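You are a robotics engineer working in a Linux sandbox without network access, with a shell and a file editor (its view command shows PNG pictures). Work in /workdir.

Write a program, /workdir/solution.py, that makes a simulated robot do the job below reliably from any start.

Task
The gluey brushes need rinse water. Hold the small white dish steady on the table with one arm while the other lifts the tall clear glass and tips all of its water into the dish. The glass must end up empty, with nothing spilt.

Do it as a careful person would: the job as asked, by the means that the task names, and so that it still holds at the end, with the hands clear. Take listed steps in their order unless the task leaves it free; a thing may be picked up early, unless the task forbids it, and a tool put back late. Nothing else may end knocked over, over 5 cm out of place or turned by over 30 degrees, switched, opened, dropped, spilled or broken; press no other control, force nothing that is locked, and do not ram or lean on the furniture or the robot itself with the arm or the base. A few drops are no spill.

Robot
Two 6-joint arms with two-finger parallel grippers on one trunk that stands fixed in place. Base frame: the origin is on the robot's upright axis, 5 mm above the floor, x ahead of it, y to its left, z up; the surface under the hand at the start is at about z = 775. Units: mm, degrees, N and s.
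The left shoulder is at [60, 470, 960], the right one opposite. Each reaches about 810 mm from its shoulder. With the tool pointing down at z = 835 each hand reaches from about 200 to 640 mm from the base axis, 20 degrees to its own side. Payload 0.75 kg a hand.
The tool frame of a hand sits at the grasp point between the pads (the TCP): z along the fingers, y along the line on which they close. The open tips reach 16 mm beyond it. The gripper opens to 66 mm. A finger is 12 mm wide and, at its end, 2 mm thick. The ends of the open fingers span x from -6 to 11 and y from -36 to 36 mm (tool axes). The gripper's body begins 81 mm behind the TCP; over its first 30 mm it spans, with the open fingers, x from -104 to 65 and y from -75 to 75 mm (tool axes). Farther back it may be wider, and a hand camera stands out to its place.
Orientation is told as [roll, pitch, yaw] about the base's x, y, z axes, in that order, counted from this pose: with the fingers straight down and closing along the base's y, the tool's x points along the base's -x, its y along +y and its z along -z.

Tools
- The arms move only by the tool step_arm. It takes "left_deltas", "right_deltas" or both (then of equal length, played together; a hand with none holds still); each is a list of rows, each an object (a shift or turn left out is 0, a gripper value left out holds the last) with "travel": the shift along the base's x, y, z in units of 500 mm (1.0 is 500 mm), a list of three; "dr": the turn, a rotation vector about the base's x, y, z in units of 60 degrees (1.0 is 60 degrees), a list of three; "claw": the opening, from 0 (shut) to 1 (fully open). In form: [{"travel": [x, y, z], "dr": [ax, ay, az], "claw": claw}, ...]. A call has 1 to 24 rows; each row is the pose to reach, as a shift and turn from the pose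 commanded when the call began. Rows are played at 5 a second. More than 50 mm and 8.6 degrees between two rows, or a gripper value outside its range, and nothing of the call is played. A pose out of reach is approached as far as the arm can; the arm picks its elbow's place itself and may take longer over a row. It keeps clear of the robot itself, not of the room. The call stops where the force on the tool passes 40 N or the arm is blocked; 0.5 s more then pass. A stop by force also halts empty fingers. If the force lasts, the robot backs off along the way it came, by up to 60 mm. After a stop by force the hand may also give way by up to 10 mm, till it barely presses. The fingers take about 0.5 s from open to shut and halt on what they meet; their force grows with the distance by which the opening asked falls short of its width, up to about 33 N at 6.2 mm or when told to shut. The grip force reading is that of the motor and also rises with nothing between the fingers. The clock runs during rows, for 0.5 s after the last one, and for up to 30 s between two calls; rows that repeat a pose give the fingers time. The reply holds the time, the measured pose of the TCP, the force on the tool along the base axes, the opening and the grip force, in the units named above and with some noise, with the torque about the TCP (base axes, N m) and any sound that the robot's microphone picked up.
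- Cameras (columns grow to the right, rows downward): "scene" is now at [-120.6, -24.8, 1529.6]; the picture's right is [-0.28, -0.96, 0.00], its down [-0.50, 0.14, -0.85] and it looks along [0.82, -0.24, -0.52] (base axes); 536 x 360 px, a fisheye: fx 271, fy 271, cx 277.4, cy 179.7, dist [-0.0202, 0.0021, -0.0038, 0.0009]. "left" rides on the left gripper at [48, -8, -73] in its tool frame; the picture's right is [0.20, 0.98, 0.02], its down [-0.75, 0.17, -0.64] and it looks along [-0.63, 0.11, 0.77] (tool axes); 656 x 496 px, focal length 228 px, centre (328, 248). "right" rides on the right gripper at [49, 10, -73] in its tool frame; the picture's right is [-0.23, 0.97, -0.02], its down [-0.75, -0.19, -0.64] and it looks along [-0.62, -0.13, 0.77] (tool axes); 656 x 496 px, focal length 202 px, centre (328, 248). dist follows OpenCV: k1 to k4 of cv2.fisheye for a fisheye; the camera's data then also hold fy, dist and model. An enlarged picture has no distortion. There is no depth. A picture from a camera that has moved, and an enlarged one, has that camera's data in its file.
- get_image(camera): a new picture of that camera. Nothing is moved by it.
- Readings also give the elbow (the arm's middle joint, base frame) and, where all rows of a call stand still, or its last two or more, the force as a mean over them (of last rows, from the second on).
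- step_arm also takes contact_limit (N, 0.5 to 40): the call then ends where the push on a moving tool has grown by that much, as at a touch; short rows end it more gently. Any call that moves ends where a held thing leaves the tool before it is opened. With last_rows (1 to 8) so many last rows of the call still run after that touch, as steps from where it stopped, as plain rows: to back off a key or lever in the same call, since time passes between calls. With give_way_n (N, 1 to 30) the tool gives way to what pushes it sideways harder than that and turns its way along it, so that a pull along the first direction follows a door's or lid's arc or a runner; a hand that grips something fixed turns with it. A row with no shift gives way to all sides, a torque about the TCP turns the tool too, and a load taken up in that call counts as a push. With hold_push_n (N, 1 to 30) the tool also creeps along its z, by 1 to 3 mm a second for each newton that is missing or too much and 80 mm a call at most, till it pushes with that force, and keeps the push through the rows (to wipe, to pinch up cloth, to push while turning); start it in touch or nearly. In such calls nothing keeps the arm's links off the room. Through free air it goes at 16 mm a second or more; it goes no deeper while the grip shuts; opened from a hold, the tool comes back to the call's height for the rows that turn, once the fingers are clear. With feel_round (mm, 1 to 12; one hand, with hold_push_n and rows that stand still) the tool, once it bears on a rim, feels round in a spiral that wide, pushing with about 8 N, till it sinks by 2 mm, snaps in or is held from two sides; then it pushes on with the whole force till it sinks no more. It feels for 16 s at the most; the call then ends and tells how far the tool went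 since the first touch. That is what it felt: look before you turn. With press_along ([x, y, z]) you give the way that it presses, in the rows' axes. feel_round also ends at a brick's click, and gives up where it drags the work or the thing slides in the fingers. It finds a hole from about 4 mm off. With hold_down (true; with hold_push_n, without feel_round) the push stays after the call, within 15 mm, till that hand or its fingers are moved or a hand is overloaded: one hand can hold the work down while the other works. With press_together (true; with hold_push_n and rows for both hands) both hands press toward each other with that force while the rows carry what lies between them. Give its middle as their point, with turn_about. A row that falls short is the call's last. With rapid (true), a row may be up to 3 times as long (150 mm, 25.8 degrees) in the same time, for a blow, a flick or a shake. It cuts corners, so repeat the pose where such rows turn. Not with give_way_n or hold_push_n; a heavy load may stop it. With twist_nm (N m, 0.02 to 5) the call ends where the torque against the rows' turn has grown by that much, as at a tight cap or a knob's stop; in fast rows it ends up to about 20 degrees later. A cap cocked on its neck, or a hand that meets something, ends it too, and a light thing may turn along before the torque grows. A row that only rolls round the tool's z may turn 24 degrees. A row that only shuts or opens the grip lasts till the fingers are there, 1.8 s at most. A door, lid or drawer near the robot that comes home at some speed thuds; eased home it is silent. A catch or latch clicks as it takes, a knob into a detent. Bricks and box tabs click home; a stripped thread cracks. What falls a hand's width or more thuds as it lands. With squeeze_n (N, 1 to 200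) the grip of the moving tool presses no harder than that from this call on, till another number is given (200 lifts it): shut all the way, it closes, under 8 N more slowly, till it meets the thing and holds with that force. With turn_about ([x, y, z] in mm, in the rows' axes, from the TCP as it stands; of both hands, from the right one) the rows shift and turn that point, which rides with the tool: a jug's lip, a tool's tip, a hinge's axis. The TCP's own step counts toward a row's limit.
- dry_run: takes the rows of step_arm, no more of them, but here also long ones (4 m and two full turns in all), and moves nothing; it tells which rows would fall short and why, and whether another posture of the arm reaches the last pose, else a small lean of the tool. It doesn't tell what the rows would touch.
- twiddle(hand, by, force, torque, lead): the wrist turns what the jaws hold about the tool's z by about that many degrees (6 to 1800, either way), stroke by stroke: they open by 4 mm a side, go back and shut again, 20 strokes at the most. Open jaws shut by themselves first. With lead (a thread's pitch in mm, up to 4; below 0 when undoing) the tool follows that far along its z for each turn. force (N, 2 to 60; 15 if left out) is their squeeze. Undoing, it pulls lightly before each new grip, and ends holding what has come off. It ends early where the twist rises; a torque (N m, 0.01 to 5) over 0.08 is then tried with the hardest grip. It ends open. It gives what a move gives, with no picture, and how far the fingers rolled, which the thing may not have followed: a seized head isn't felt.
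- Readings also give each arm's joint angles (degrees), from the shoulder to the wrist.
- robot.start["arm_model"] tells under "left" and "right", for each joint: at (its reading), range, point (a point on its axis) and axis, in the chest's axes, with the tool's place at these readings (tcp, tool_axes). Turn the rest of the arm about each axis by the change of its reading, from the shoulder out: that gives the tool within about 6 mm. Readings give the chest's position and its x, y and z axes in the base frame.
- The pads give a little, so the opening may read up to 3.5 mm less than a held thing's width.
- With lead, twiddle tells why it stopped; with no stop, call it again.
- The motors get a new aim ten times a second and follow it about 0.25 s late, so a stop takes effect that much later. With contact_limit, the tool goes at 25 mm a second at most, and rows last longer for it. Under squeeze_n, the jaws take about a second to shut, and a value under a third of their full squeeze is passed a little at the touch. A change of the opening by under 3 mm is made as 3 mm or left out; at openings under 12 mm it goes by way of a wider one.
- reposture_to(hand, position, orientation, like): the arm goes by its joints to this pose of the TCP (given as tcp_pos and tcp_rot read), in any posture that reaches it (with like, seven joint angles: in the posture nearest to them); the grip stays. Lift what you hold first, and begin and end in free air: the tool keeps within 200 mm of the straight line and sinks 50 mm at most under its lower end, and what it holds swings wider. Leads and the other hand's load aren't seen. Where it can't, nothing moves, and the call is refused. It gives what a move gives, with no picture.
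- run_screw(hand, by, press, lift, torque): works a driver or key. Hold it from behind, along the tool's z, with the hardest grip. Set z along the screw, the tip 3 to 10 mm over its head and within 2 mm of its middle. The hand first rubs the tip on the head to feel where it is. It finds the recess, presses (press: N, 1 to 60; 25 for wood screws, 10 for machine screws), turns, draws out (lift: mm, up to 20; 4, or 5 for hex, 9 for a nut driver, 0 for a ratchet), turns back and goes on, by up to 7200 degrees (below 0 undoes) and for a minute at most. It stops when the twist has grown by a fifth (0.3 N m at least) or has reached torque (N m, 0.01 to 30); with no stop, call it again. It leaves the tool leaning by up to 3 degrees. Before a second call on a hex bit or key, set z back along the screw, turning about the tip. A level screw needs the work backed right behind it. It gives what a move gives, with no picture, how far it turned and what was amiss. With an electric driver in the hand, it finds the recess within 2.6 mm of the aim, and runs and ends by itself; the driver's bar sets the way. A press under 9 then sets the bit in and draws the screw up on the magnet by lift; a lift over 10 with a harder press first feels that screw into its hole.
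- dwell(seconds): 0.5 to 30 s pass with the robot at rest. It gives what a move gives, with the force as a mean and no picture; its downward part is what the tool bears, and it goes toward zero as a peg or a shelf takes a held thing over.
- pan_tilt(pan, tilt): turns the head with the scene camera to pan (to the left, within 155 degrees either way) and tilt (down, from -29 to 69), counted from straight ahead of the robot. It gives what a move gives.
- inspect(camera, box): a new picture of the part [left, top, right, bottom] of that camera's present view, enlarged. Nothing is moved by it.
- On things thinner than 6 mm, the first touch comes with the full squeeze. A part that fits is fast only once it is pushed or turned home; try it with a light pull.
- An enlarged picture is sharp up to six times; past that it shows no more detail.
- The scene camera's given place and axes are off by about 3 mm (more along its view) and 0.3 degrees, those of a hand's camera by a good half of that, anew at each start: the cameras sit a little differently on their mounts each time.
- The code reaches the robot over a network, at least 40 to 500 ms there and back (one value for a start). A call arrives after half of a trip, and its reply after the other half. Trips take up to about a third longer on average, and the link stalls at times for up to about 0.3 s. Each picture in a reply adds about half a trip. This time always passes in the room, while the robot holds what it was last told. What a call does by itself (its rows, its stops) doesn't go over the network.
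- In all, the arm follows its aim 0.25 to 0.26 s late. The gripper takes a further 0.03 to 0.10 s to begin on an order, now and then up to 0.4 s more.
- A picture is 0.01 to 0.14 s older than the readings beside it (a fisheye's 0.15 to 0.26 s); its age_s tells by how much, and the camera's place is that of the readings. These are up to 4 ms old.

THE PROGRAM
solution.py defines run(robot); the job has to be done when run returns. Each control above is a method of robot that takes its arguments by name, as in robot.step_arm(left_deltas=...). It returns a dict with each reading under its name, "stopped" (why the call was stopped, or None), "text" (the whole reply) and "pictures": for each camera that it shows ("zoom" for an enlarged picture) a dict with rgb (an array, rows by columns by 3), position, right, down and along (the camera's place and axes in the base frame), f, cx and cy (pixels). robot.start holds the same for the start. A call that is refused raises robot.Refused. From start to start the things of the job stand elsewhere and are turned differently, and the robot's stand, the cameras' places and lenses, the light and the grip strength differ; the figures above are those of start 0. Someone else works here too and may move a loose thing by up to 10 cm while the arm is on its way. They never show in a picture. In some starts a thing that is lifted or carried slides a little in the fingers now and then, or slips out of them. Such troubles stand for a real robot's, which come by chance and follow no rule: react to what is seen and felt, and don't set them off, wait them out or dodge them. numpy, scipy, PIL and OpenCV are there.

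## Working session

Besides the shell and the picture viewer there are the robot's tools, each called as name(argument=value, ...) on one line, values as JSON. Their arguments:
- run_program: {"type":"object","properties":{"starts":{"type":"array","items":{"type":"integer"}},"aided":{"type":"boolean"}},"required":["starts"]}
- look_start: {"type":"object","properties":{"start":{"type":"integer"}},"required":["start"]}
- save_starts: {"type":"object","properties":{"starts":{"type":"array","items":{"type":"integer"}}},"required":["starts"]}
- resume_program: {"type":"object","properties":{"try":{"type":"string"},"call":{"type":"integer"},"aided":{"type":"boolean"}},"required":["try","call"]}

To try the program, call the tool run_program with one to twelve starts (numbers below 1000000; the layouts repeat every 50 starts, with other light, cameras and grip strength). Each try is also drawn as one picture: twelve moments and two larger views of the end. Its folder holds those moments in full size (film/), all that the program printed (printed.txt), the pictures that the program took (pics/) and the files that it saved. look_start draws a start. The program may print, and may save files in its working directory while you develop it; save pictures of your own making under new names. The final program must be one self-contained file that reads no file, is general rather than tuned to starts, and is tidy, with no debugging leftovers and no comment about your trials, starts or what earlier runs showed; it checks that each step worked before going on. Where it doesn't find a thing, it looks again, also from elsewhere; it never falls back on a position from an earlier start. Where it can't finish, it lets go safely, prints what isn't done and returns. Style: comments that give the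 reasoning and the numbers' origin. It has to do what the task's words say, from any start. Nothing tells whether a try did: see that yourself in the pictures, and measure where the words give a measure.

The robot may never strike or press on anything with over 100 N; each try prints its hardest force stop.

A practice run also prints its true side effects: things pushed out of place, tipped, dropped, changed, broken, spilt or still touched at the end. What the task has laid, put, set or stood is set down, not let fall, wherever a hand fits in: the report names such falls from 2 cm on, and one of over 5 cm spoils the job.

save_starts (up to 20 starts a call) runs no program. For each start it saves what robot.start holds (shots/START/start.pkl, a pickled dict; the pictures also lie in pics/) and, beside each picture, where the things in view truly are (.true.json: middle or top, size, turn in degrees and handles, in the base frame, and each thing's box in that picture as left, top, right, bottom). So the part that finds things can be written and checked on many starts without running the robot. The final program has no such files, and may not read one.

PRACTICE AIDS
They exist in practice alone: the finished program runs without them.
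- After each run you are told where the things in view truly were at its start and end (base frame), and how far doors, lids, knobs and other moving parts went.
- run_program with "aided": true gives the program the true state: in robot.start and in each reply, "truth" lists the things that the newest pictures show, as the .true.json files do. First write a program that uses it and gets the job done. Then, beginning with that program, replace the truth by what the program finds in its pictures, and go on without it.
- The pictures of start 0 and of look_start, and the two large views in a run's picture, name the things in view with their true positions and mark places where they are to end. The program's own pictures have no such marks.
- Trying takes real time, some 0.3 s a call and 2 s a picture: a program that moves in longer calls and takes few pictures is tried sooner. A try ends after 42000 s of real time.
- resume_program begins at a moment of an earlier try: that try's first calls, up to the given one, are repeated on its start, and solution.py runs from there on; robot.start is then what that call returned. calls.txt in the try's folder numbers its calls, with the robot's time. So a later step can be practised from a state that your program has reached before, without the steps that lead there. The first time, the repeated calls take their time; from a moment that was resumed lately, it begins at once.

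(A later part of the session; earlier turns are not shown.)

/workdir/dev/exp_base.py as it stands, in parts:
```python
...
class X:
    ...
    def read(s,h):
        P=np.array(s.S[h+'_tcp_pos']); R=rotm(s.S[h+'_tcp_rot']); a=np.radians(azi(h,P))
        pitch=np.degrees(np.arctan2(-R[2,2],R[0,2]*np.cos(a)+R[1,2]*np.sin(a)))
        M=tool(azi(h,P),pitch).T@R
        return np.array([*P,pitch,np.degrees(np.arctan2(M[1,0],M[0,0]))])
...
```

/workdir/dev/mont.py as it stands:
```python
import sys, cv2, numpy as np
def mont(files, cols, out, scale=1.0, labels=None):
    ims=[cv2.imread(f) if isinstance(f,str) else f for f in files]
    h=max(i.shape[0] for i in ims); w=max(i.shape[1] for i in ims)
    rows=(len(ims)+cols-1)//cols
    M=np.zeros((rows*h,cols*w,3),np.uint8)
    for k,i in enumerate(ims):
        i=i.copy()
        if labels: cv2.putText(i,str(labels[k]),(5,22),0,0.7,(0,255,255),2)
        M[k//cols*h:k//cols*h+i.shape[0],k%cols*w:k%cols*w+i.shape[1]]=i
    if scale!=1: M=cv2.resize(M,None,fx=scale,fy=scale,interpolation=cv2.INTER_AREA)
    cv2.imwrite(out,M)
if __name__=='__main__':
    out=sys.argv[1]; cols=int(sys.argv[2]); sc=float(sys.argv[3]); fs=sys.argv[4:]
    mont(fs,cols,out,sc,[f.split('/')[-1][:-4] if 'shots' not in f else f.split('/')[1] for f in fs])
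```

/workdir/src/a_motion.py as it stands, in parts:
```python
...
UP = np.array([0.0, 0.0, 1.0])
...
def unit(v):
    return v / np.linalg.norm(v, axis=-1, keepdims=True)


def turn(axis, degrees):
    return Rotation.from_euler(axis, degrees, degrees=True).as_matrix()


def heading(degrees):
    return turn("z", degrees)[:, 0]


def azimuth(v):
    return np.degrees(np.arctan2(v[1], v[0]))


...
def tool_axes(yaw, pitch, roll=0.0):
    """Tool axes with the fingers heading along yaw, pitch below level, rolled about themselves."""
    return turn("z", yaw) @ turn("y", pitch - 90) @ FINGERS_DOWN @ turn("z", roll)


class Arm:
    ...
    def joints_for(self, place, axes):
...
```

run_program(starts=[19,0,6,12,18,24,28,32], aided=true)

```text
start 19: the program ran to its end; ended at 18 s after 19 calls; force stops 0; side effects: none; picture: runs/008_start19/film.png
truly, at the start (base frame, mm): tall glass middle [261.0, 276.0, 857.0], turned 132.0 degrees; small dish middle [406.0, 71.0, 797.0], turned -135.0 degrees; magenta flake jar middle [591.0, -494.0, 799.0], turned -90.0 degrees; large black card middle [606.0, -592.0, 785.0], its own corners [[487.0, -459.0, 785.0], [511.0, -744.0, 785.0], [726.0, -726.0, 785.0], [702.0, -441.0, 785.0]], 100% lying open; paper sheet middle [627.0, -562.0, 784.0], its own corners [[505.0, -434.0, 784.0], [533.0, -712.0, 784.0], [748.0, -690.0, 784.0], [720.0, -412.0, 784.0]], 100% lying open; paper sheet middle [636.0, -563.0, 785.0], its own corners [[514.0, -434.0, 785.0], [542.0, -712.0, 785.0], [757.0, -691.0, 788.0], [729.0, -413.0, 785.0]], 100% lying open; soft mop brush middle [504.0, -175.0, 791.0], turned -169.0 degrees; jar lid middle [684.0, -465.0, 791.0], turned -130.0 degrees; pad lid middle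 [692.0, -311.0, 797.0], turned -79.0 degrees; mini stamp pad middle [692.0, -311.0, 793.0], turned -79.0 degrees; ring stamp middle [572.0, -170.0, 807.0], turned -105.0 degrees
truly, at the end (base frame, mm): tall glass middle [261.0, 276.0, 857.0], turned 132.0 degrees; small dish middle [406.0, 71.0, 797.0], turned -135.0 degrees; heart stamp middle [575.0, -115.0, 807.0], turned -132.0 degrees; jar lid middle [623.0, -28.0, 805.0], turned -120.0 degrees; empty jar middle [623.0, -28.0, 796.0], turned -120.0 degrees; dial middle [617.0, 125.0, 830.0], turned to 0.0 degrees (shut 0.0, open 355.0); kitchen timer middle [617.0, 125.0, 799.0], turned -85.0 degrees; soft mop brush middle [504.0, -175.0, 791.0], turned -169.0 degrees; kitchen scale tare button middle [555.0, 203.0, 801.0], slid to -0.0 (shut 0.0, open 2.0); ring stamp middle [572.0, -170.0, 807.0], turned -105.0 degrees; jar lid middle [725.0, 42.0, 809.0], turned -49.0 degrees; jar lid middle [740.0, 91.0, 809.0], turned -74.0 degrees; wooden jar tray middle [751.0, 34.0, 791.0], turned -107.0 degrees; kitchen scale middle [614.0, 286.0, 791.0], turned -68.0 degrees; jar lid middle [762.0, -24.0, 809.0], turned -99.0 degrees; star stamp middle [723.0, -164.0, 807.0], turned -103.0 degrees
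truly, parts that move: dial turns from 0 (shut) to 355 (open) degrees: 0 at the start, 0 to 0 on the way, 0 at the end; kitchen scale tare button slides from 0 (shut) to 2 (open) mm: -0 at the start, -0 to -0 on the way, -0 at the end

start 0: the program ran to its end; ended at 23 s after 19 calls; force stops 0; side effects: none; picture: runs/008_start0/film.png
truly, at the start (base frame, mm): tall glass middle [410.0, 122.0, 850.0], turned -63.0 degrees; small dish middle [373.0, -145.0, 790.0], turned 79.0 degrees; soft mop brush middle [528.0, -324.0, 783.0], turned -170.0 degrees; heart stamp middle [595.0, -290.0, 799.0], turned -149.0 degrees; jar lid middle [660.0, -193.0, 798.0], turned -65.0 degrees
truly, at the end (base frame, mm): tall glass middle [410.0, 122.0, 850.0], turned -63.0 degrees; small dish middle [373.0, -145.0, 790.0], turned 79.0 degrees; kitchen scale tare button middle [534.0, 77.0, 794.0], slid to -0.0 (shut 0.0, open 2.0); soft mop brush middle [528.0, -324.0, 783.0], turned -170.0 degrees; kitchen scale middle [614.0, 141.0, 784.0], turned -84.0 degrees; heart stamp middle [595.0, -290.0, 799.0], turned -149.0 degrees; jar lid middle [660.0, -193.0, 798.0], turned -65.0 degrees; ring stamp middle [645.0, -355.0, 799.0], turned -20.0 degrees; star stamp middle [709.0, -266.0, 799.0], turned -40.0 degrees; dial middle [710.0, -1.0, 823.0], turned to 0.0 degrees (shut 0.0, open 355.0); kitchen timer middle [710.0, -1.0, 792.0], turned -61.0 degrees; jar lid middle [742.0, -140.0, 802.0], turned -32.0 degrees; jar lid middle [742.0, -88.0, 802.0], turned -57.0 degrees; green flake jar middle [742.0, -88.0, 792.0], turned -57.0 degrees; wooden jar tray middle [769.0, -140.0, 784.0], turned -90.0 degrees; jar lid middle [796.0, -192.0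, 802.0], turned -82.0 degrees
truly, parts that move: dial turns from 0 (shut) to 355 (open) degrees: 0 at the start, 0 to 0 on the way, 0 at the end; kitchen scale tare button slides from 0 (shut) to 2 (open) mm: -0 at the start, -0 to -0 on the way, -0 at the end

start 6: the program crashed; ended at 18 s after 15 calls; force stops 0; side effects: none; picture: runs/008_start6/film.png
truly, at the start (base frame, mm): tall glass middle [246.0, 110.0, 857.0], turned 149.0 degrees; small dish middle [431.0, -52.0, 796.0], turned -90.0 degrees; kitchen scale tare button middle [504.0, 210.0, 801.0], slid to -0.0 (shut 0.0, open 2.0); kitchen scale middle [581.0, 277.0, 791.0], turned -81.0 degrees; soft mop brush middle [512.0, -198.0, 790.0], turned -168.0 degrees; heart stamp middle [580.0, -129.0, 806.0], turned -155.0 degrees; dial middle [683.0, 147.0, 830.0], turned to 0.0 degrees (shut 0.0, open 355.0); kitchen timer middle [683.0, 147.0, 799.0], turned -45.0 degrees; jar lid middle [614.0, -59.0, 805.0], turned -37.0 degrees
truly, at the end (base frame, mm): tall glass middle [246.0, 110.0, 857.0], turned 149.0 degrees; small dish middle [431.0, -52.0, 796.0], turned -90.0 degrees; soft mop brush middle [512.0, -198.0, 790.0], turned -168.0 degrees; heart stamp middle [580.0, -129.0, 806.0], turned -155.0 degrees; jar lid middle [614.0, -59.0, 805.0], turned -37.0 degrees; empty jar middle [614.0, -59.0, 795.0], turned -37.0 degrees; ring stamp middle [603.0, -274.0, 806.0], turned -74.0 degrees; kitchen scale tare button middle [504.0, 210.0, 801.0], slid to -0.0 (shut 0.0, open 2.0); jar lid middle [730.0, -8.0, 809.0], turned -12.0 degrees; jar lid middle [713.0, 41.0, 809.0], turned -37.0 degrees; green flake jar middle [713.0, 41.0, 799.0], turned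 -37.0 degrees; pad lid middle [703.0, -330.0, 797.0], turned -78.0 degrees; wooden jar tray middle [756.0, 1.0, 791.0], turned -70.0 degrees; mini stamp pad middle [703.0, -330.0, 792.0], turned -78.0 degrees; dial middle [683.0, 147.0, 830.0], turned to 0.0 degrees (shut 0.0, open 355.0); kitchen timer middle [683.0, 147.0, 799.0], turned -45.0 degrees
truly, parts that move: kitchen scale tare button slides from 0 (shut) to 2 (open) mm: -0 at the start, -0 to -0 on the way, -0 at the end; dial turns from 0 (shut) to 355 (open) degrees: 0 at the start, 0 to 0 on the way, 0 at the end
Traceback (most recent call last):
  File "solution.py", line 166, in run
    try: main(g)
         ~~~~^^^
  File "solution.py", line 194, in main
    L.move(Q-70*u+8*UP,B); g.call('get_image','l75',camera='left')
    ~~~~~~^^^^^^^^^^^^^^^
  File "solution.py", line 136, in move
    self.follow([(place0 + u * (place - place0), Rotation.from_rotvec(u * spin).as_matrix() @ axes0)
    ~~~~~~~~~~~^^^^^^^^^^^^^^^^^^^^^^^^^^^^^^^^^^^^^^^^^^^^^^^^^^^^^^^^^^^^^^^^^^^^^^^^^^^^^^^^^^^^^
  File "solution.py", line 122, in follow
    self.play(commands[1:], **options)
    ~~~~~~~~~^^^^^^^^^^^^^^^^^^^^^^^^^
  File "solution.py", line 105, in play
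    self.check(self.rig.call("step_arm", **{f"{self.side}_deltas": rows}, **options))
    ~~~~~~~~~~^^^^^^^^^^^^^^^^^^^^^^^^^^^^^^^^^^^^^^^^^^^^^^^^^^^^^^^^^^^^^^^^^^^^^^^
  File "solution.py", line 93, in check
    raise Trouble(f"the {self.side} arm stopped: {reply['stopped'] or 'out of reach'}")
<run_path>.Trouble: the left arm stopped: out of reach

start 12: the program ran to its end; ended at 18 s after 19 calls; force stops 0; side effects: none; picture: runs/008_start12/film.png
truly, at the start (base frame, mm): tall glass middle [468.0, 49.0, 856.0], turned -163.0 degrees; small dish middle [357.0, -3.0, 795.0], turned 21.0 degrees; kitchen scale tare button middle [541.0, 246.0, 800.0], slid to -0.0 (shut 0.0, open 2.0); soft mop brush middle [531.0, -184.0, 789.0], turned -168.0 degrees; heart stamp middle [591.0, -151.0, 805.0], turned -138.0 degrees; dial middle [653.0, 150.0, 829.0], turned to 0.0 degrees (shut 0.0, open 355.0); kitchen timer middle [653.0, 150.0, 798.0], turned -67.0 degrees; kitchen scale middle [631.0, 294.0, 790.0], turned -95.0 degrees; jar lid middle [637.0, -52.0, 804.0], turned -77.0 degrees
truly, at the end (base frame, mm): tall glass middle [468.0, 49.0, 856.0], turned -163.0 degrees; small dish middle [417.0, -44.0, 795.0], turned 21.0 degrees; dial middle [653.0, 150.0, 829.0], turned to 0.0 degrees (shut 0.0, open 355.0); kitchen timer middle [653.0, 150.0, 798.0], turned -67.0 degrees; soft mop brush middle [531.0, -184.0, 789.0], turned -168.0 degrees; heart stamp middle [591.0, -151.0, 805.0], turned -138.0 degrees; jar lid middle [637.0, -52.0, 804.0], turned -77.0 degrees; empty jar middle [637.0, -52.0, 794.0], turned -77.0 degrees; jar lid middle [716.0, 56.0, 808.0], turned -20.0 degrees; kitchen scale middle [631.0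, 294.0, 790.0], turned -95.0 degrees; green flake jar middle [716.0, 56.0, 798.0], turned -20.0 degrees; ring stamp middle [610.0, -266.0, 805.0], turned -118.0 degrees; jar lid middle [747.0, 14.0, 808.0], turned 5.0 degrees; jar lid middle [760.0, 88.0, 808.0], turned -95.0 degrees; red flake jar middle [747.0, 14.0, 798.0], turned 5.0 degrees; gold flake jar middle [760.0, 88.0, 798.0], turned -95.0 degrees
truly, parts that move: kitchen scale tare button slides from 0 (shut) to 2 (open) mm: -0 at the start, -0 to -0 on the way, -0 at the end; dial turns from 0 (shut) to 355 (open) degrees: 0 at the start, 0 to 0 on the way, 0 at the end

start 18: the program ran to its end; ended at 19 s after 19 calls; force stops 0; side effects: none; picture: runs/008_start18/film.png
truly, at the start (base frame, mm): tall glass middle [397.0, 137.0, 864.0], turned -103.0 degrees; small dish middle [458.0, -267.0, 804.0], turned -87.0 degrees; soft mop brush middle [532.0, -289.0, 797.0], turned -168.0 degrees; kitchen scale tare button middle [546.0, 75.0, 808.0], slid to -0.0 (shut 0.0, open 2.0); ring stamp middle [603.0, -318.0, 814.0], turned -79.0 degrees; jar lid middle [651.0, -148.0, 812.0], turned -42.0 degrees; heart stamp middle [650.0, -217.0, 814.0], turned -92.0 degrees; kitchen scale middle [595.0, 165.0, 798.0], turned -61.0 degrees
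truly, at the end (base frame, mm): tall glass middle [397.0, 137.0, 864.0], turned -103.0 degrees; small dish middle [458.0, -267.0, 804.0], turned -87.0 degrees; soft mop brush middle [532.0, -289.0, 797.0], turned -168.0 degrees; ring stamp middle [603.0, -318.0, 814.0], turned -79.0 degrees; kitchen scale tare button middle [546.0, 75.0, 808.0], slid to -0.0 (shut 0.0, open 2.0); heart stamp middle [650.0, -217.0, 814.0], turned -92.0 degrees; star stamp middle [688.0, -281.0, 814.0], turned -47.0 degrees; kitchen scale middle [595.0, 165.0, 798.0], turned -61.0 degrees; jar lid middle [651.0, -148.0, 812.0], turned -42.0 degrees; empty jar middle [651.0, -148.0, 803.0], turned -42.0 degrees; mini stamp pad middle [722.0, -421.0, 800.0], turned -78.0 degrees; blister tray middle [767.0, -413.0, 800.0], turned -77.0 degrees; burnishing sponge middle [774.0, -410.0, 805.0]; dial middle [664.0, 40.0, 837.0], turned to 0.0 degrees (shut 0.0, open 355.0); kitchen timer middle [664.0, 40.0, 806.0], turned -57.0 degrees; jar lid middle [716.0, -575.0, 798.0], turned -129.0 degrees
truly, parts that move: kitchen scale tare button slides from 0 (shut) to 2 (open) mm: -0 at the start, -0 to -0 on the way, -0 at the end; dial turns from 0 (shut) to 355 (open) degrees: 0 at the start, 0 to 0 on the way, 0 at the end

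start 24: the program ran to its end; ended at 17 s after 19 calls; force stops 0; side effects: none; picture: runs/008_start24/film.png
truly, at the start (base frame, mm): tall glass middle [471.0, 298.0, 862.0], turned -164.0 degrees; small dish middle [430.0, -105.0, 802.0], turned 128.0 degrees; kitchen scale tare button middle [608.0, 237.0, 806.0], slid to -0.0 (shut 0.0, open 2.0); soft mop brush middle [552.0, -186.0, 796.0], turned -13.0 degrees; dial middle [679.0, 123.0, 835.0], turned to 0.0 degrees (shut 0.0, open 355.0); kitchen timer middle [679.0, 123.0, 804.0], turned -35.0 degrees
truly, at the end (base frame, mm): tall glass middle [471.0, 298.0, 862.0], turned -164.0 degrees; small dish middle [430.0, -105.0, 802.0], turned 128.0 degrees; soft mop brush middle [552.0, -186.0, 796.0], turned -13.0 degrees; heart stamp middle [633.0, -174.0, 811.0], turned -144.0 degrees; ring stamp middle [608.0, -267.0, 811.0], turned -70.0 degrees; kitchen scale tare button middle [608.0, 237.0, 806.0], slid to -0.0 (shut 0.0, open 2.0); jar lid middle [679.0, -54.0, 810.0], turned -123.0 degrees; empty jar middle [679.0, -54.0, 800.0], turned -123.0 degrees; kitchen scale middle [705.0, 269.0, 796.0], turned -104.0 degrees; dial middle [679.0, 123.0, 835.0], turned to 0.0 degrees (shut 0.0, open 355.0); kitchen timer middle [679.0, 123.0, 804.0], turned -35.0 degrees; star stamp middle [763.0, -182.0, 811.0], turned -100.0 degrees; blister tray middle [775.0, -333.0, 798.0], turned -83.0 degrees; burnishing sponge middle [782.0, -331.0, 803.0]; magenta flake jar middle [614.0, -511.0, 804.0], turned -95.0 degrees; jar lid middle [821.0, -71.0, 814.0], turned -114.0 degrees
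truly, parts that move: kitchen scale tare button slides from 0 (shut) to 2 (open) mm: -0 at the start, -0 to -0 on the way, -0 at the end; dial turns from 0 (shut) to 355 (open) degrees: 0 at the start, 0 to 0 on the way, 0 at the end

start 28: the program crashed; ended at 11 s after 9 calls; force stops 0; side effects: none; picture: runs/008_start28/film.png
truly, at the start (base frame, mm): tall glass middle [324.0, 248.0, 847.0], turned -83.0 degrees; small dish middle [514.0, 41.0, 787.0], turned 4.0 degrees; kitchen scale tare button middle [519.0, 331.0, 792.0], slid to -0.0 (shut 0.0, open 2.0); soft mop brush middle [574.0, -99.0, 780.0], turned -2.0 degrees; heart stamp middle [664.0, -37.0, 797.0], turned -147.0 degrees
truly, at the end (base frame, mm): tall glass middle [324.0, 248.0, 847.0], turned -83.0 degrees; small dish middle [514.0, 41.0, 787.0], turned 4.0 degrees; kitchen scale tare button middle [519.0, 331.0, 792.0], slid to -0.0 (shut 0.0, open 2.0); kitchen scale middle [608.0, 381.0, 781.0], turned -93.0 degrees; dial middle [676.0, 206.0, 820.0], turned to 0.0 degrees (shut 0.0, open 355.0); kitchen timer middle [676.0, 206.0, 790.0], turned -82.0 degrees; magenta flake jar middle [690.0, -408.0, 789.0], turned -85.0 degrees
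truly, parts that move: kitchen scale tare button slides from 0 (shut) to 2 (open) mm: -0 at the start, -0 to -0 on the way, -0 at the end; dial turns from 0 (shut) to 355 (open) degrees: 0 at the start, 0 to 0 on the way, 0 at the end
Traceback (most recent call last):
  File "solution.py", line 166, in run
    try: main(g)
         ~~~~^^^
  File "solution.py", line 183, in main
    R.jump(P+170*UP,A)
    ~~~~~~^^^^^^^^^^^^
  File "solution.py", line 85, in jump
    reply = self.rig.call("reposture_to", hand=self.side, position=list(map(float, place)),
  File "solution.py", line 160, in call
    r=getattr(s.robot,name)(**k); s.state.update(r)
Refused: it found no way there; nothing moved

start 32: the program ran to its end; ended at 26 s after 19 calls; force stops 0; side effects: none; picture: runs/008_start32/film.png
truly, at the start (base frame, mm): tall glass middle [316.0, 121.0, 855.0], turned -68.0 degrees; small dish middle [292.0, -207.0, 795.0], turned -37.0 degrees; kitchen scale tare button middle [538.0, 66.0, 800.0], slid to -0.0 (shut 0.0, open 2.0); soft mop brush middle [536.0, -297.0, 789.0], turned -12.0 degrees; kitchen scale middle [604.0, 143.0, 789.0], turned -73.0 degrees
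truly, at the end (base frame, mm): tall glass middle [316.0, 121.0, 855.0], turned -68.0 degrees; small dish middle [317.0, -284.0, 795.0], turned -36.0 degrees; soft mop brush middle [536.0, -297.0, 789.0], turned -12.0 degrees; kitchen scale tare button middle [538.0, 66.0, 800.0], slid to -0.0 (shut 0.0, open 2.0); kitchen scale middle [604.0, 143.0, 789.0], turned -73.0 degrees; heart stamp middle [655.0, -248.0, 805.0], turned -96.0 degrees; ring stamp middle [651.0, -365.0, 805.0], turned -66.0 degrees; jar lid middle [674.0, -172.0, 804.0], turned -84.0 degrees; star stamp middle [715.0, -314.0, 805.0], turned -90.0 degrees
truly, parts that move: kitchen scale tare button slides from 0 (shut) to 2 (open) mm: -0 at the start, -0 to -0 on the way, -0 at the end
```

```bash
cd /workdir && python3 - <<'EOF'
import pickle
L=pickle.load(open('runs/008_start6/log.pkl','rb'))
print([l for l in L[-1]['text'].split('\n') if 'reach' in l or 'left_tcp_pos' in l])
EOF
cat > dev/study.py <<'EOF'
exec(open('src/a_motion.py').read())
from scipy.spatial import cKDTree
np.set_printoptions(precision=0,suppress=True,linewidth=200)
L,R=Arm(None,'left'),Arm(None,'right')
def box(x,y,z,st=10):
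    g=[np.linspace(a,b,int(np.ceil((b-a)/st))+1) for a,b in (x,y,z)]
    return np.stack(np.meshgrid(*g),-1).reshape(-1,3)
def hand(op):
    P=[box((-22,22),(-75,75),(-111,-81)),box((-104,-30),(-22,22),(-125,-81)),box((30,65),(-22,22),(-111,-70)),box((-28,28),(-28,28),(-230,-111))]
    for z in np.linspace(16,-80,10):
        u=min(1,(16-z)/65)
        for s in (1,-1): P.append(box((-6-16*u,6+16*u),(op/2,op/2+2+30*u),(z,z))*[1,s,1])
    return np.vstack(P)
HL,HR=hand(60),hand(4)
B0=tool_axes(0,10); g=B0.T@UP; e1=B0.T@[1,0,0]; e2=B0.T@[0,1,0]
ang=np.linspace(0,6.283,24,endpoint=False); ring=32*(np.cos(ang)[:,None]*e1+np.sin(ang)[:,None]*e2)
GL=np.vstack([ring+g*h for h in np.linspace(-80,70,16)])
def pour(D,roll,H=93,short=18):
    az=azimuth(D-L.shoulder)
    for _ in range(5):
        A=tool_axes(az,10,max(roll,60)); a=A@g; d=unit(a*a[2]-UP)
        p=D-short*unit(a*[1,1,0])-70*a-31*d; p[2]=D[2]+H+max(0,70-roll)*0.25; az=azimuth(p-L.shoulder)
    return p,tool_axes(az,10,roll)
cam=np.array([-132,0,1500.])
import sys
for D in ([373,-145],[290,-250],[420,-190],[300,0],[406,71],[514,41],[560,-60],[560,120]):
    D=np.array(D+[780.]); ps=[pour(D,r) for r in (0,20,40,55,70,80,90,100,110)]
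    th=cKDTree(np.vstack([p+HL@A.T for p,A in ps])); tg=cKDTree(np.vstack([p+GL@A.T for p,A in ps]))
    p,A=ps[4]; rim=p+(ring+70*g)@A.T
    print('D',D,'left',L.joints_for(*ps[6]))
    for al in (-160,-140,-120,-100,-80):
        out=''
        for tau in (-20,0,20,35,50):
            A=tool_axes(al+180,70,90)@turn('y',tau); P=D+43*heading(al)+30*UP; C=P+HR@A.T
            j=R.joints_for(P,A); span=np.linalg.norm(P+40*UP-200*A[:,2]-R.shoulder); tr=cKDTree(C)
            vis=np.mean([tr.query(r+np.arange(0,400,6)[:,None]*unit(cam-r))[0].min()>7 for r in rim])
            out+=f' | t{tau:3d} h{th.query(C)[0].min():3.0f} g{tg.query(C)[0].min():3.0f} v{vis*9:1.0f} w{j[4]:3.0f} s{span:3.0f}'
        print(f'{al:5d}',out)
EOF
python3 dev/study.py
```

```text
['left_tcp_pos: [219.7, 174.1, 885.8]', "left hand out of reach, approached as far as the arm can: row 5 (row 5: the arm would meet the robot's body; short by 9.0 mm and 0.0 degrees)"]
D [ 373. -145.  780.] left [-56.  52.  78.   0. -30.  90.]
 -160  | t-20 h  1 g 19 v6 w 50 s405 | t  0 h  6 g 19 v7 w 27 s363 | t 20 h 24 g 22 v9 w 15 s332 | t 35 h 47 g 25 v9 w 29 s320 | t 50 h 56 g 30 v9 w 47 s322
 -140  | t-20 h  5 g 23 v6 w 37 s367 | t  0 h 25 g 18 v7 w 20 s349 | t 20 h 41 g 15 v8 w 28 s348 | t 35 h 45 g 16 v9 w 44 s359 | t 50 h 46 g 19 v9 w 60 s377
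 -120  | t-20 h 15 g 22 v7 w 23 s340 | t  0 h 36 g 11 v7 w 22 s353 | t 20 h 30 g  5 v8 w 42 s381 | t 35 h 27 g  4 v8 w 59 s408 | t 50 h 26 g  7 v9 w 75 s438
 -100  | t-20 h 29 g 14 v8 w 11 s331 | t  0 h 29 g  7 v7 w 31 s372 | t 20 h 15 g  2 v7 w 56 s422 | t 35 h  6 g  2 v7 w 74 s461 | t 50 h  5 g  2 v9 w 91 s497
  -80  | t-20 h 44 g  6 v8 w 12 s343 | t  0 h 23 g  2 v6 w 41 s404 | t 20 h  1 g  1 v6 w 68 s466 | t 35 h  2 g  1 v7 w 88 s509 | t 50 h  1 g  1 v9 w107 s548
D [ 290. -250.  780.] left [-66.  65.  50.   0. -15.  90.]
 -160  | t-20 h  3 g 22 v6 w 42 s277 | t  0 h 15 g 20 v7 w 18 s234 | t 20 h 34 g 19 v9 w 13 s205 | t 35 h 49 g 20 v9 w 34 s198 | t 50 h 55 g 24 v9 w 52 s206
 -140  | t-20 h 11 g 24 v7 w 31 s238 | t  0 h 36 g 15 v7 w 10 s221 | t 20 h 38 g 10 v8 w 26 s226 | t 35 h 37 g 10 v9 w 44 s242 | t 50 h 36 g 13 v9 w 59 s266
 -120  | t-20 h 22 g 18 v8 w 18 s210 | t  0 h 32 g  9 v7 w 14 s227 | t 20 h 22 g  2 v7 w 38 s262 | t 35 h 17 g  2 v8 w 55 s294 | t 50 h 16 g  5 v9 w 70 s327
 -100  | t-20 h 36 g 10 v9 w  5 s203 | t  0 h 26 g  3 v7 w 24 s250 | t 20 h 10 g  2 v6 w 49 s304 | t 35 h  3 g  1 v7 w 65 s344 | t 50 h  3 g  1 v9 w 80 s381
  -80  | t-20 h 40 g  2 v9 w 11 s219 | t  0 h 21 g  2 v6 w 34 s284 | t 20 h  2 g  1 v6 w 58 s347 | t 35 h  1 g  1 v7 w 74 s390 | t 50 h  2 g  1 v9 w 90 s428
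D [ 420. -190.  780.] left [-55.  64.  52.   0. -16.  90.]
 -160  | t-20 h  1 g 19 v5 w 45 s393 | t  0 h  5 g 19 v6 w 24 s360 | t 20 h 23 g 22 v9 w 20 s341 | t 35 h 46 g 25 v9 w 35 s339 | t 50 h 55 g 30 v9 w 52 s348
 -140  | t-20 h  4 g 23 v6 w 31 s359 | t  0 h 24 g 18 v7 w 20 s353 | t 20 h 42 g 15 v8 w 34 s365 | t 35 h 45 g 16 v9 w 50 s383 | t 50 h 47 g 20 v9 w 66 s406
 -120  | t-20 h 14 g 22 v7 w 18 s338 | t  0 h 36 g 12 v7 w 26 s364 | t 20 h 31 g  6 v8 w 48 s402 | t 35 h 28 g  5 v8 w 65 s434 | t 50 h 27 g  8 v9 w 82 s467
 -100  | t-20 h 28 g 14 v8 w  9 s338 | t  0 h 29 g  7 v7 w 35 s389 | t 20 h 15 g  2 v7 w 61 s445 | t 35 h  7 g  2 v8 w 80 s486 | t 50 h  7 g  1 v8 w 98 s524
  -80  | t-20 h 43 g  6 v9 w 18 s357 | t  0 h 24 g  2 v6 w 46 s423 | t 20 h  2 g  1 v6 w 74 s488 | t 35 h  2 g  1 v7 w 94 s532 | t 50 h  2 g  1 v9 w114 s571
D [300.   0. 780.] left [-53.  33. 122.   0. -55.  90.]
 -160  | t-20 h  1 g 18 v6 w 70 s515 | t  0 h  4 g 19 v6 w 43 s459 | t 20 h 22 g 22 v8 w 17 s409 | t 35 h 45 g 26 v9 w 15 s380 | t 50 h 55 g 31 v9 w 33 s364
 -140  | t-20 h  2 g 23 v7 w 55 s472 | t  0 h 23 g 19 v6 w 33 s434 | t 20 h 42 g 16 v8 w 23 s408 | t 35 h 46 g 17 v9 w 32 s400 | t 50 h 48 g 20 v9 w 48 s403
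 -120  | t-20 h 13 g 22 v7 w 40 s436 | t  0 h 37 g 12 v6 w 28 s424 | t 20 h 31 g  6 v8 w 36 s427 | t 35 h 28 g  5 v8 w 50 s439 | t 50 h 28 g  9 v9 w 65 s458
 -100  | t-20 h 27 g 15 v8 w 26 s412 | t  0 h 30 g  8 v6 w 31 s430 | t 20 h 16 g  1 v6 w 51 s460 | t 35 h  8 g  2 v7 w 67 s489 | t 50 h  7 g  0 v8 w 83 s519
  -80  | t-20 h 42 g  7 v8 w 17 s407 | t  0 h 24 g  2 v6 w 40 s451 | t 20 h  2 g  1 v6 w 66 s502 | t 35 h  1 g  1 v7 w 85 s541 | t 50 h  1 g  1 v9 w105 s578
D [406.  71. 780.] left [-40.  33. 122.   0. -55.  90.]
 -160  | t-20 h  0 g 11 v5 w 92 s614 | t  0 h  1 g 16 v6 w 57 s563 | t 20 h 11 g 24 v8 w 33 s520 | t 35 h 33 g 29 v9 w 27 s497 | t 50 h 47 g 35 v9 w 35 s485
 -140  | t-20 h  2 g 21 v5 w 67 s573 | t  0 h 10 g 20 v6 w 48 s543 | t 20 h 28 g 21 v8 w 40 s525 | t 35 h 51 g 23 v9 w 45 s521 | t 50 h 59 g 27 v9 w 56 s527
 -120  | t-20 h  7 g 24 v6 w 50 s540 | t  0 h 30 g 17 v6 w 45 s537 | t 20 h 41 g 13 v8 w 54 s547 | t 35 h 42 g 14 v9 w 66 s563 | t 50 h 42 g 17 v9 w 81 s584
 -100  | t-20 h 17 g 20 v7 w 38 s522 | t  0 h 34 g 10 v6 w 50 s547 | t 20 h 26 g  4 v8 w 72 s583 | t 35 h 22 g  3 v8 w 94 s614 | t 50 h 22 g  5 v9 w104 s645
  -80  | t-20 h 31 g 13 v8 w 33 s522 | t  0 h 28 g  5 v6 w 61 s571 | t 20 h 13 g  2 v7 w 94 s625 | t 35 h  3 g  2 v8 w106 s666 | t 50 h  3 g  1 v9 w117 s703
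D [514.  41. 780.] left [-35.  43.  98.   0. -41.  90.]
 -160  | t-20 h  1 g  9 v3 w 87 s635 | t  0 h  1 g 15 v5 w 64 s593 | t 20 h  6 g 24 v8 w 44 s561 | t 35 h 28 g 30 v9 w 40 s546 | t 50 h 45 g 36 v9 w 46 s542
 -140  | t-20 h  1 g 19 v4 w 70 s597 | t  0 h  6 g 19 v7 w 56 s579 | t 20 h 24 g 22 v8 w 54 s574 | t 35 h 47 g 25 v9 w 61 s579 | t 50 h 56 g 30 v9 w 72 s592
 -120  | t-20 h  4 g 23 v6 w 52 s570 | t  0 h 25 g 18 v7 w 56 s580 | t 20 h 41 g 15 v8 w 74 s603 | t 35 h 45 g 16 v9 w 86 s625 | t 50 h 46 g 19 v9 w 95 s651
 -100  | t-20 h 14 g 22 v7 w 43 s560 | t  0 h 36 g 12 v7 w 66 s597 | t 20 h 30 g  5 v8 w 89 s642 | t 35 h 27 g  4 v8 w 99 s678 | t 50 h 27 g  8 v9 w110 s712
  -80  | t-20 h 28 g 14 v8 w 44 s569 | t  0 h 29 g  7 v7 w 80 s625 | t 20 h 15 g  2 v7 w 98 s686 | t 35 h  6 g  2 v8 w110 s729 | t 50 h  6 g  2 v9 w122 s767
D [560. -60. 780.] left [-40.  58.  64.   0. -22.  90.]
 -160  | t-20 h  0 g 12 v2 w 70 s581 | t  0 h  1 g 16 v6 w 50 s548 | t 20 h 11 g 24 v9 w 40 s528 | t 35 h 33 g 29 v9 w 44 s522 | t 50 h 47 g 35 v9 w 54 s527
 -140  | t-20 h  2 g 21 v4 w 52 s547 | t  0 h 10 g 20 v7 w 46 s541 | t 20 h 28 g 21 v9 w 53 s549 | t 35 h 51 g 23 v9 w 65 s563 | t 50 h 58 g 28 v9 w 79 s582
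 -120  | t-20 h  8 g 24 v6 w 39 s527 | t  0 h 29 g 16 v7 w 50 s549 | t 20 h 41 g 13 v9 w 72 s583 | t 35 h 42 g 14 v9 w 93 s613 | t 50 h 42 g 17 v9 w102 s643
 -100  | t-20 h 18 g 20 v7 w 34 s525 | t  0 h 35 g 10 v7 w 61 s572 | t 20 h 27 g  4 v8 w 93 s625 | t 35 h 23 g  3 v8 w105 s665 | t 50 h 23 g  5 v9 w116 s702
  -80  | t-20 h 31 g 13 v8 w 40 s542 | t  0 h 28 g  5 v7 w 80 s605 | t 20 h 13 g  2 v7 w102 s669 | t 35 h  3 g  2 v8 w115 s714 | t 50 h  3 g  1 v9 w127 s753
D [560. 120. 780.] left [-27.  41. 102.   0. -43.  90.]
 -160  | t-20 h  1 g  4 v3 w 87 s726 | t  0 h  0 g 13 v4 w 73 s683 | t 20 h  1 g 24 v8 w 62 s650 | t 35 h 20 g 32 v9 w 58 s634 | t 50 h 40 g 38 v9 w 57 s628
 -140  | t-20 h  1 g 15 v3 w 77 s688 | t  0 h  2 g 18 v6 w 70 s668 | t 20 h 15 g 23 v9 w 68 s661 | t 35 h 39 g 27 v9 w 71 s665 | t 50 h 51 g 33 v9 w 75 s676
 -120  | t-20 h  3 g 22 v5 w 68 s661 | t  0 h 16 g 20 v7 w 70 s669 | t 20 h 36 g 19 v9 w 77 s689 | t 35 h 49 g 20 v9 w 84 s710 | t 50 h 54 g 24 v9 w 92 s734
 -100  | t-20 h 11 g 24 v6 w 62 s650 | t  0 h 38 g 14 v7 w 74 s684 | t 20 h 37 g 10 v8 w 87 s727 | t 35 h 35 g  9 v9 w 97 s762 | t 50 h 35 g 13 v9 w108 s795
  -80  | t-20 h 23 g 17 v8 w 61 s657 | t  0 h 32 g  9 v7 w 79 s712 | t 20 h 21 g  3 v8 w 96 s771 | t 35 h 16 g  2 v8 w109 s813 | t 50 h 15 g  4 v9 w121 s852
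```

```bash
cd /workdir && cat > dev/data.py <<'EOF'
import pickle,glob,sys,cv2,numpy as np
sys.path.insert(0,'/workdir/dev')
from mont import mont
def pics(pattern,tag):
    out=[]
    for d in sorted(glob.glob('/workdir/runs/'+pattern)):
        try: L=pickle.load(open(d+'/log.pkl','rb'))
        except Exception: continue
        for e in L:
            if e.get('tag')==tag and e.get('pictures'):
                out.append((d.split('/')[-1],list(e['pictures'].values())[0],e))
    return out
def bgr(p): return np.ascontiguousarray(p['rgb'][:,:,::-1])
if __name__=='__main__':
    P=[x for t in sys.argv[4:] for x in pics(sys.argv[1],t)]
    mont([bgr(p) for _,p,_ in P],int(sys.argv[2]),'/workdir/dev/m1.png',float(sys.argv[3]),[n+' '+e['tag'] for n,_,e in P])
EOF
python3 dev/data.py '008*' 5 0.6 dish r35z
```

```text
(no output)
```

View /workdir/dev/m1.png

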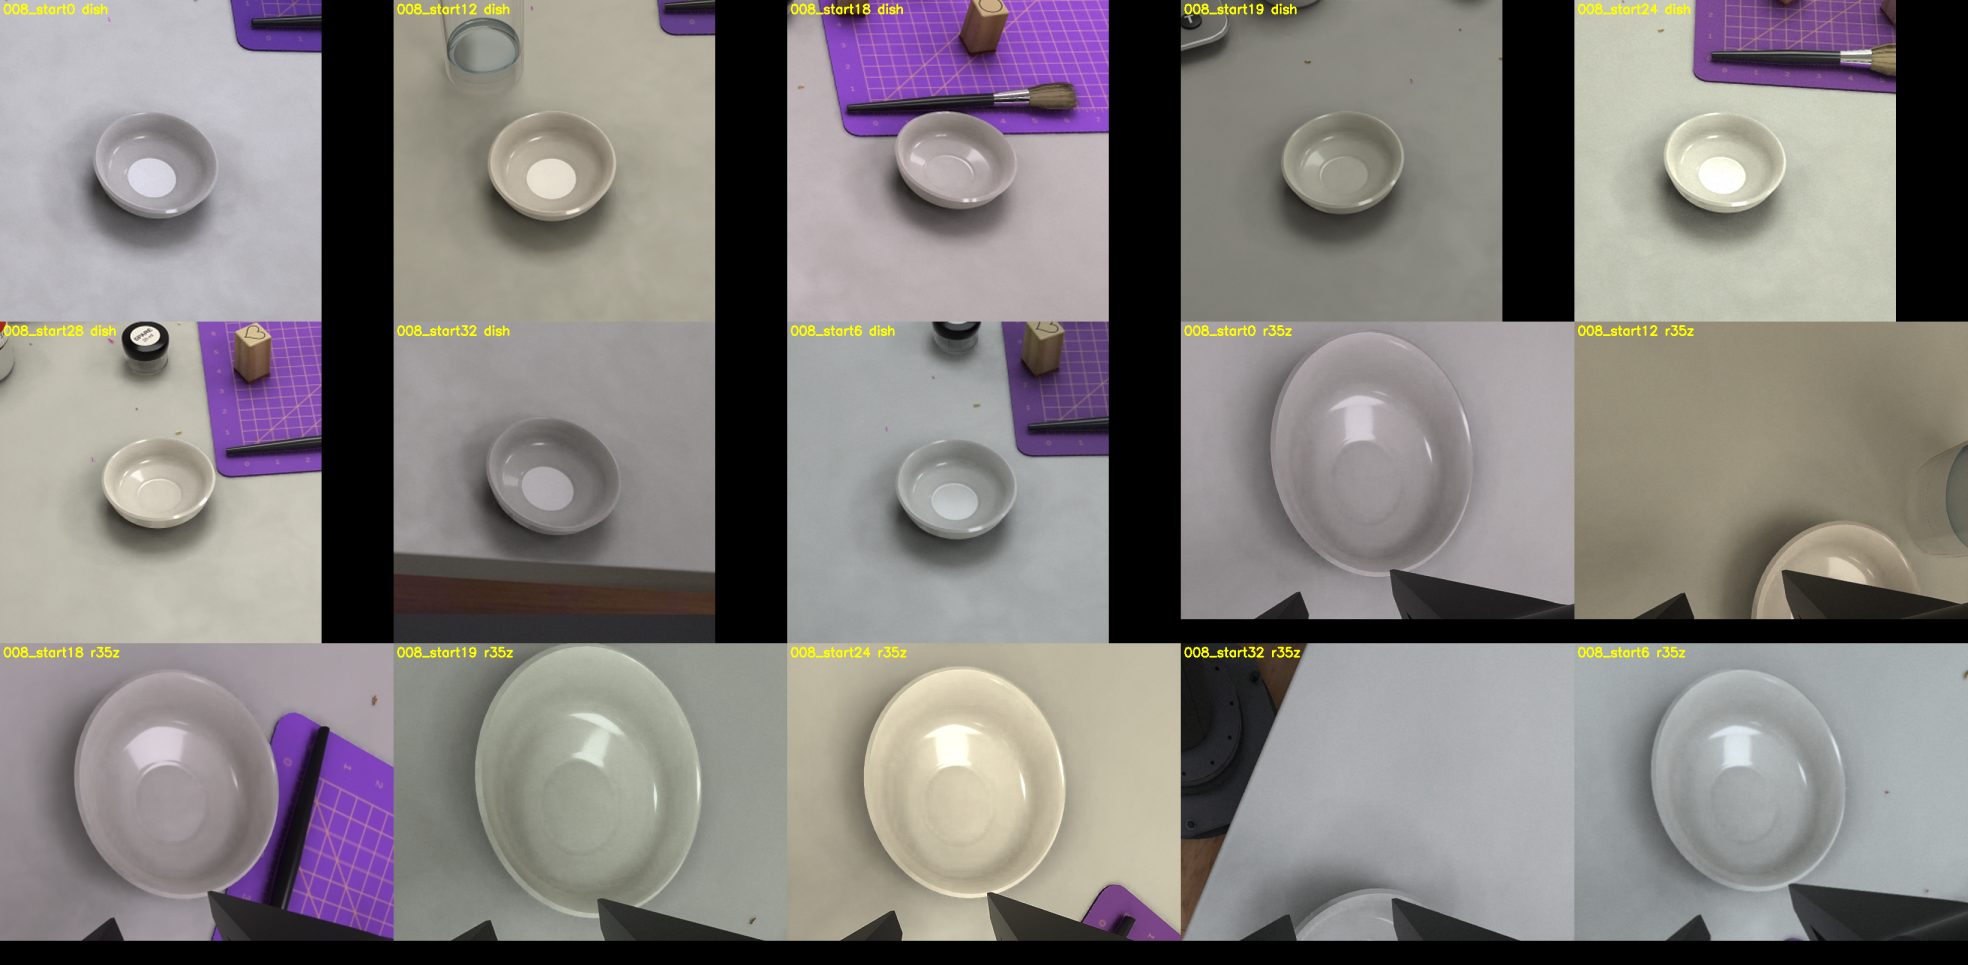

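```bash
cd /workdir && python3 dev/data.py '008*' 4 0.7 l75 l58 && cp dev/m1.png dev/m2.png && python3 dev/data.py '008*' 4 0.7 glass
```

```text
(no output)
```

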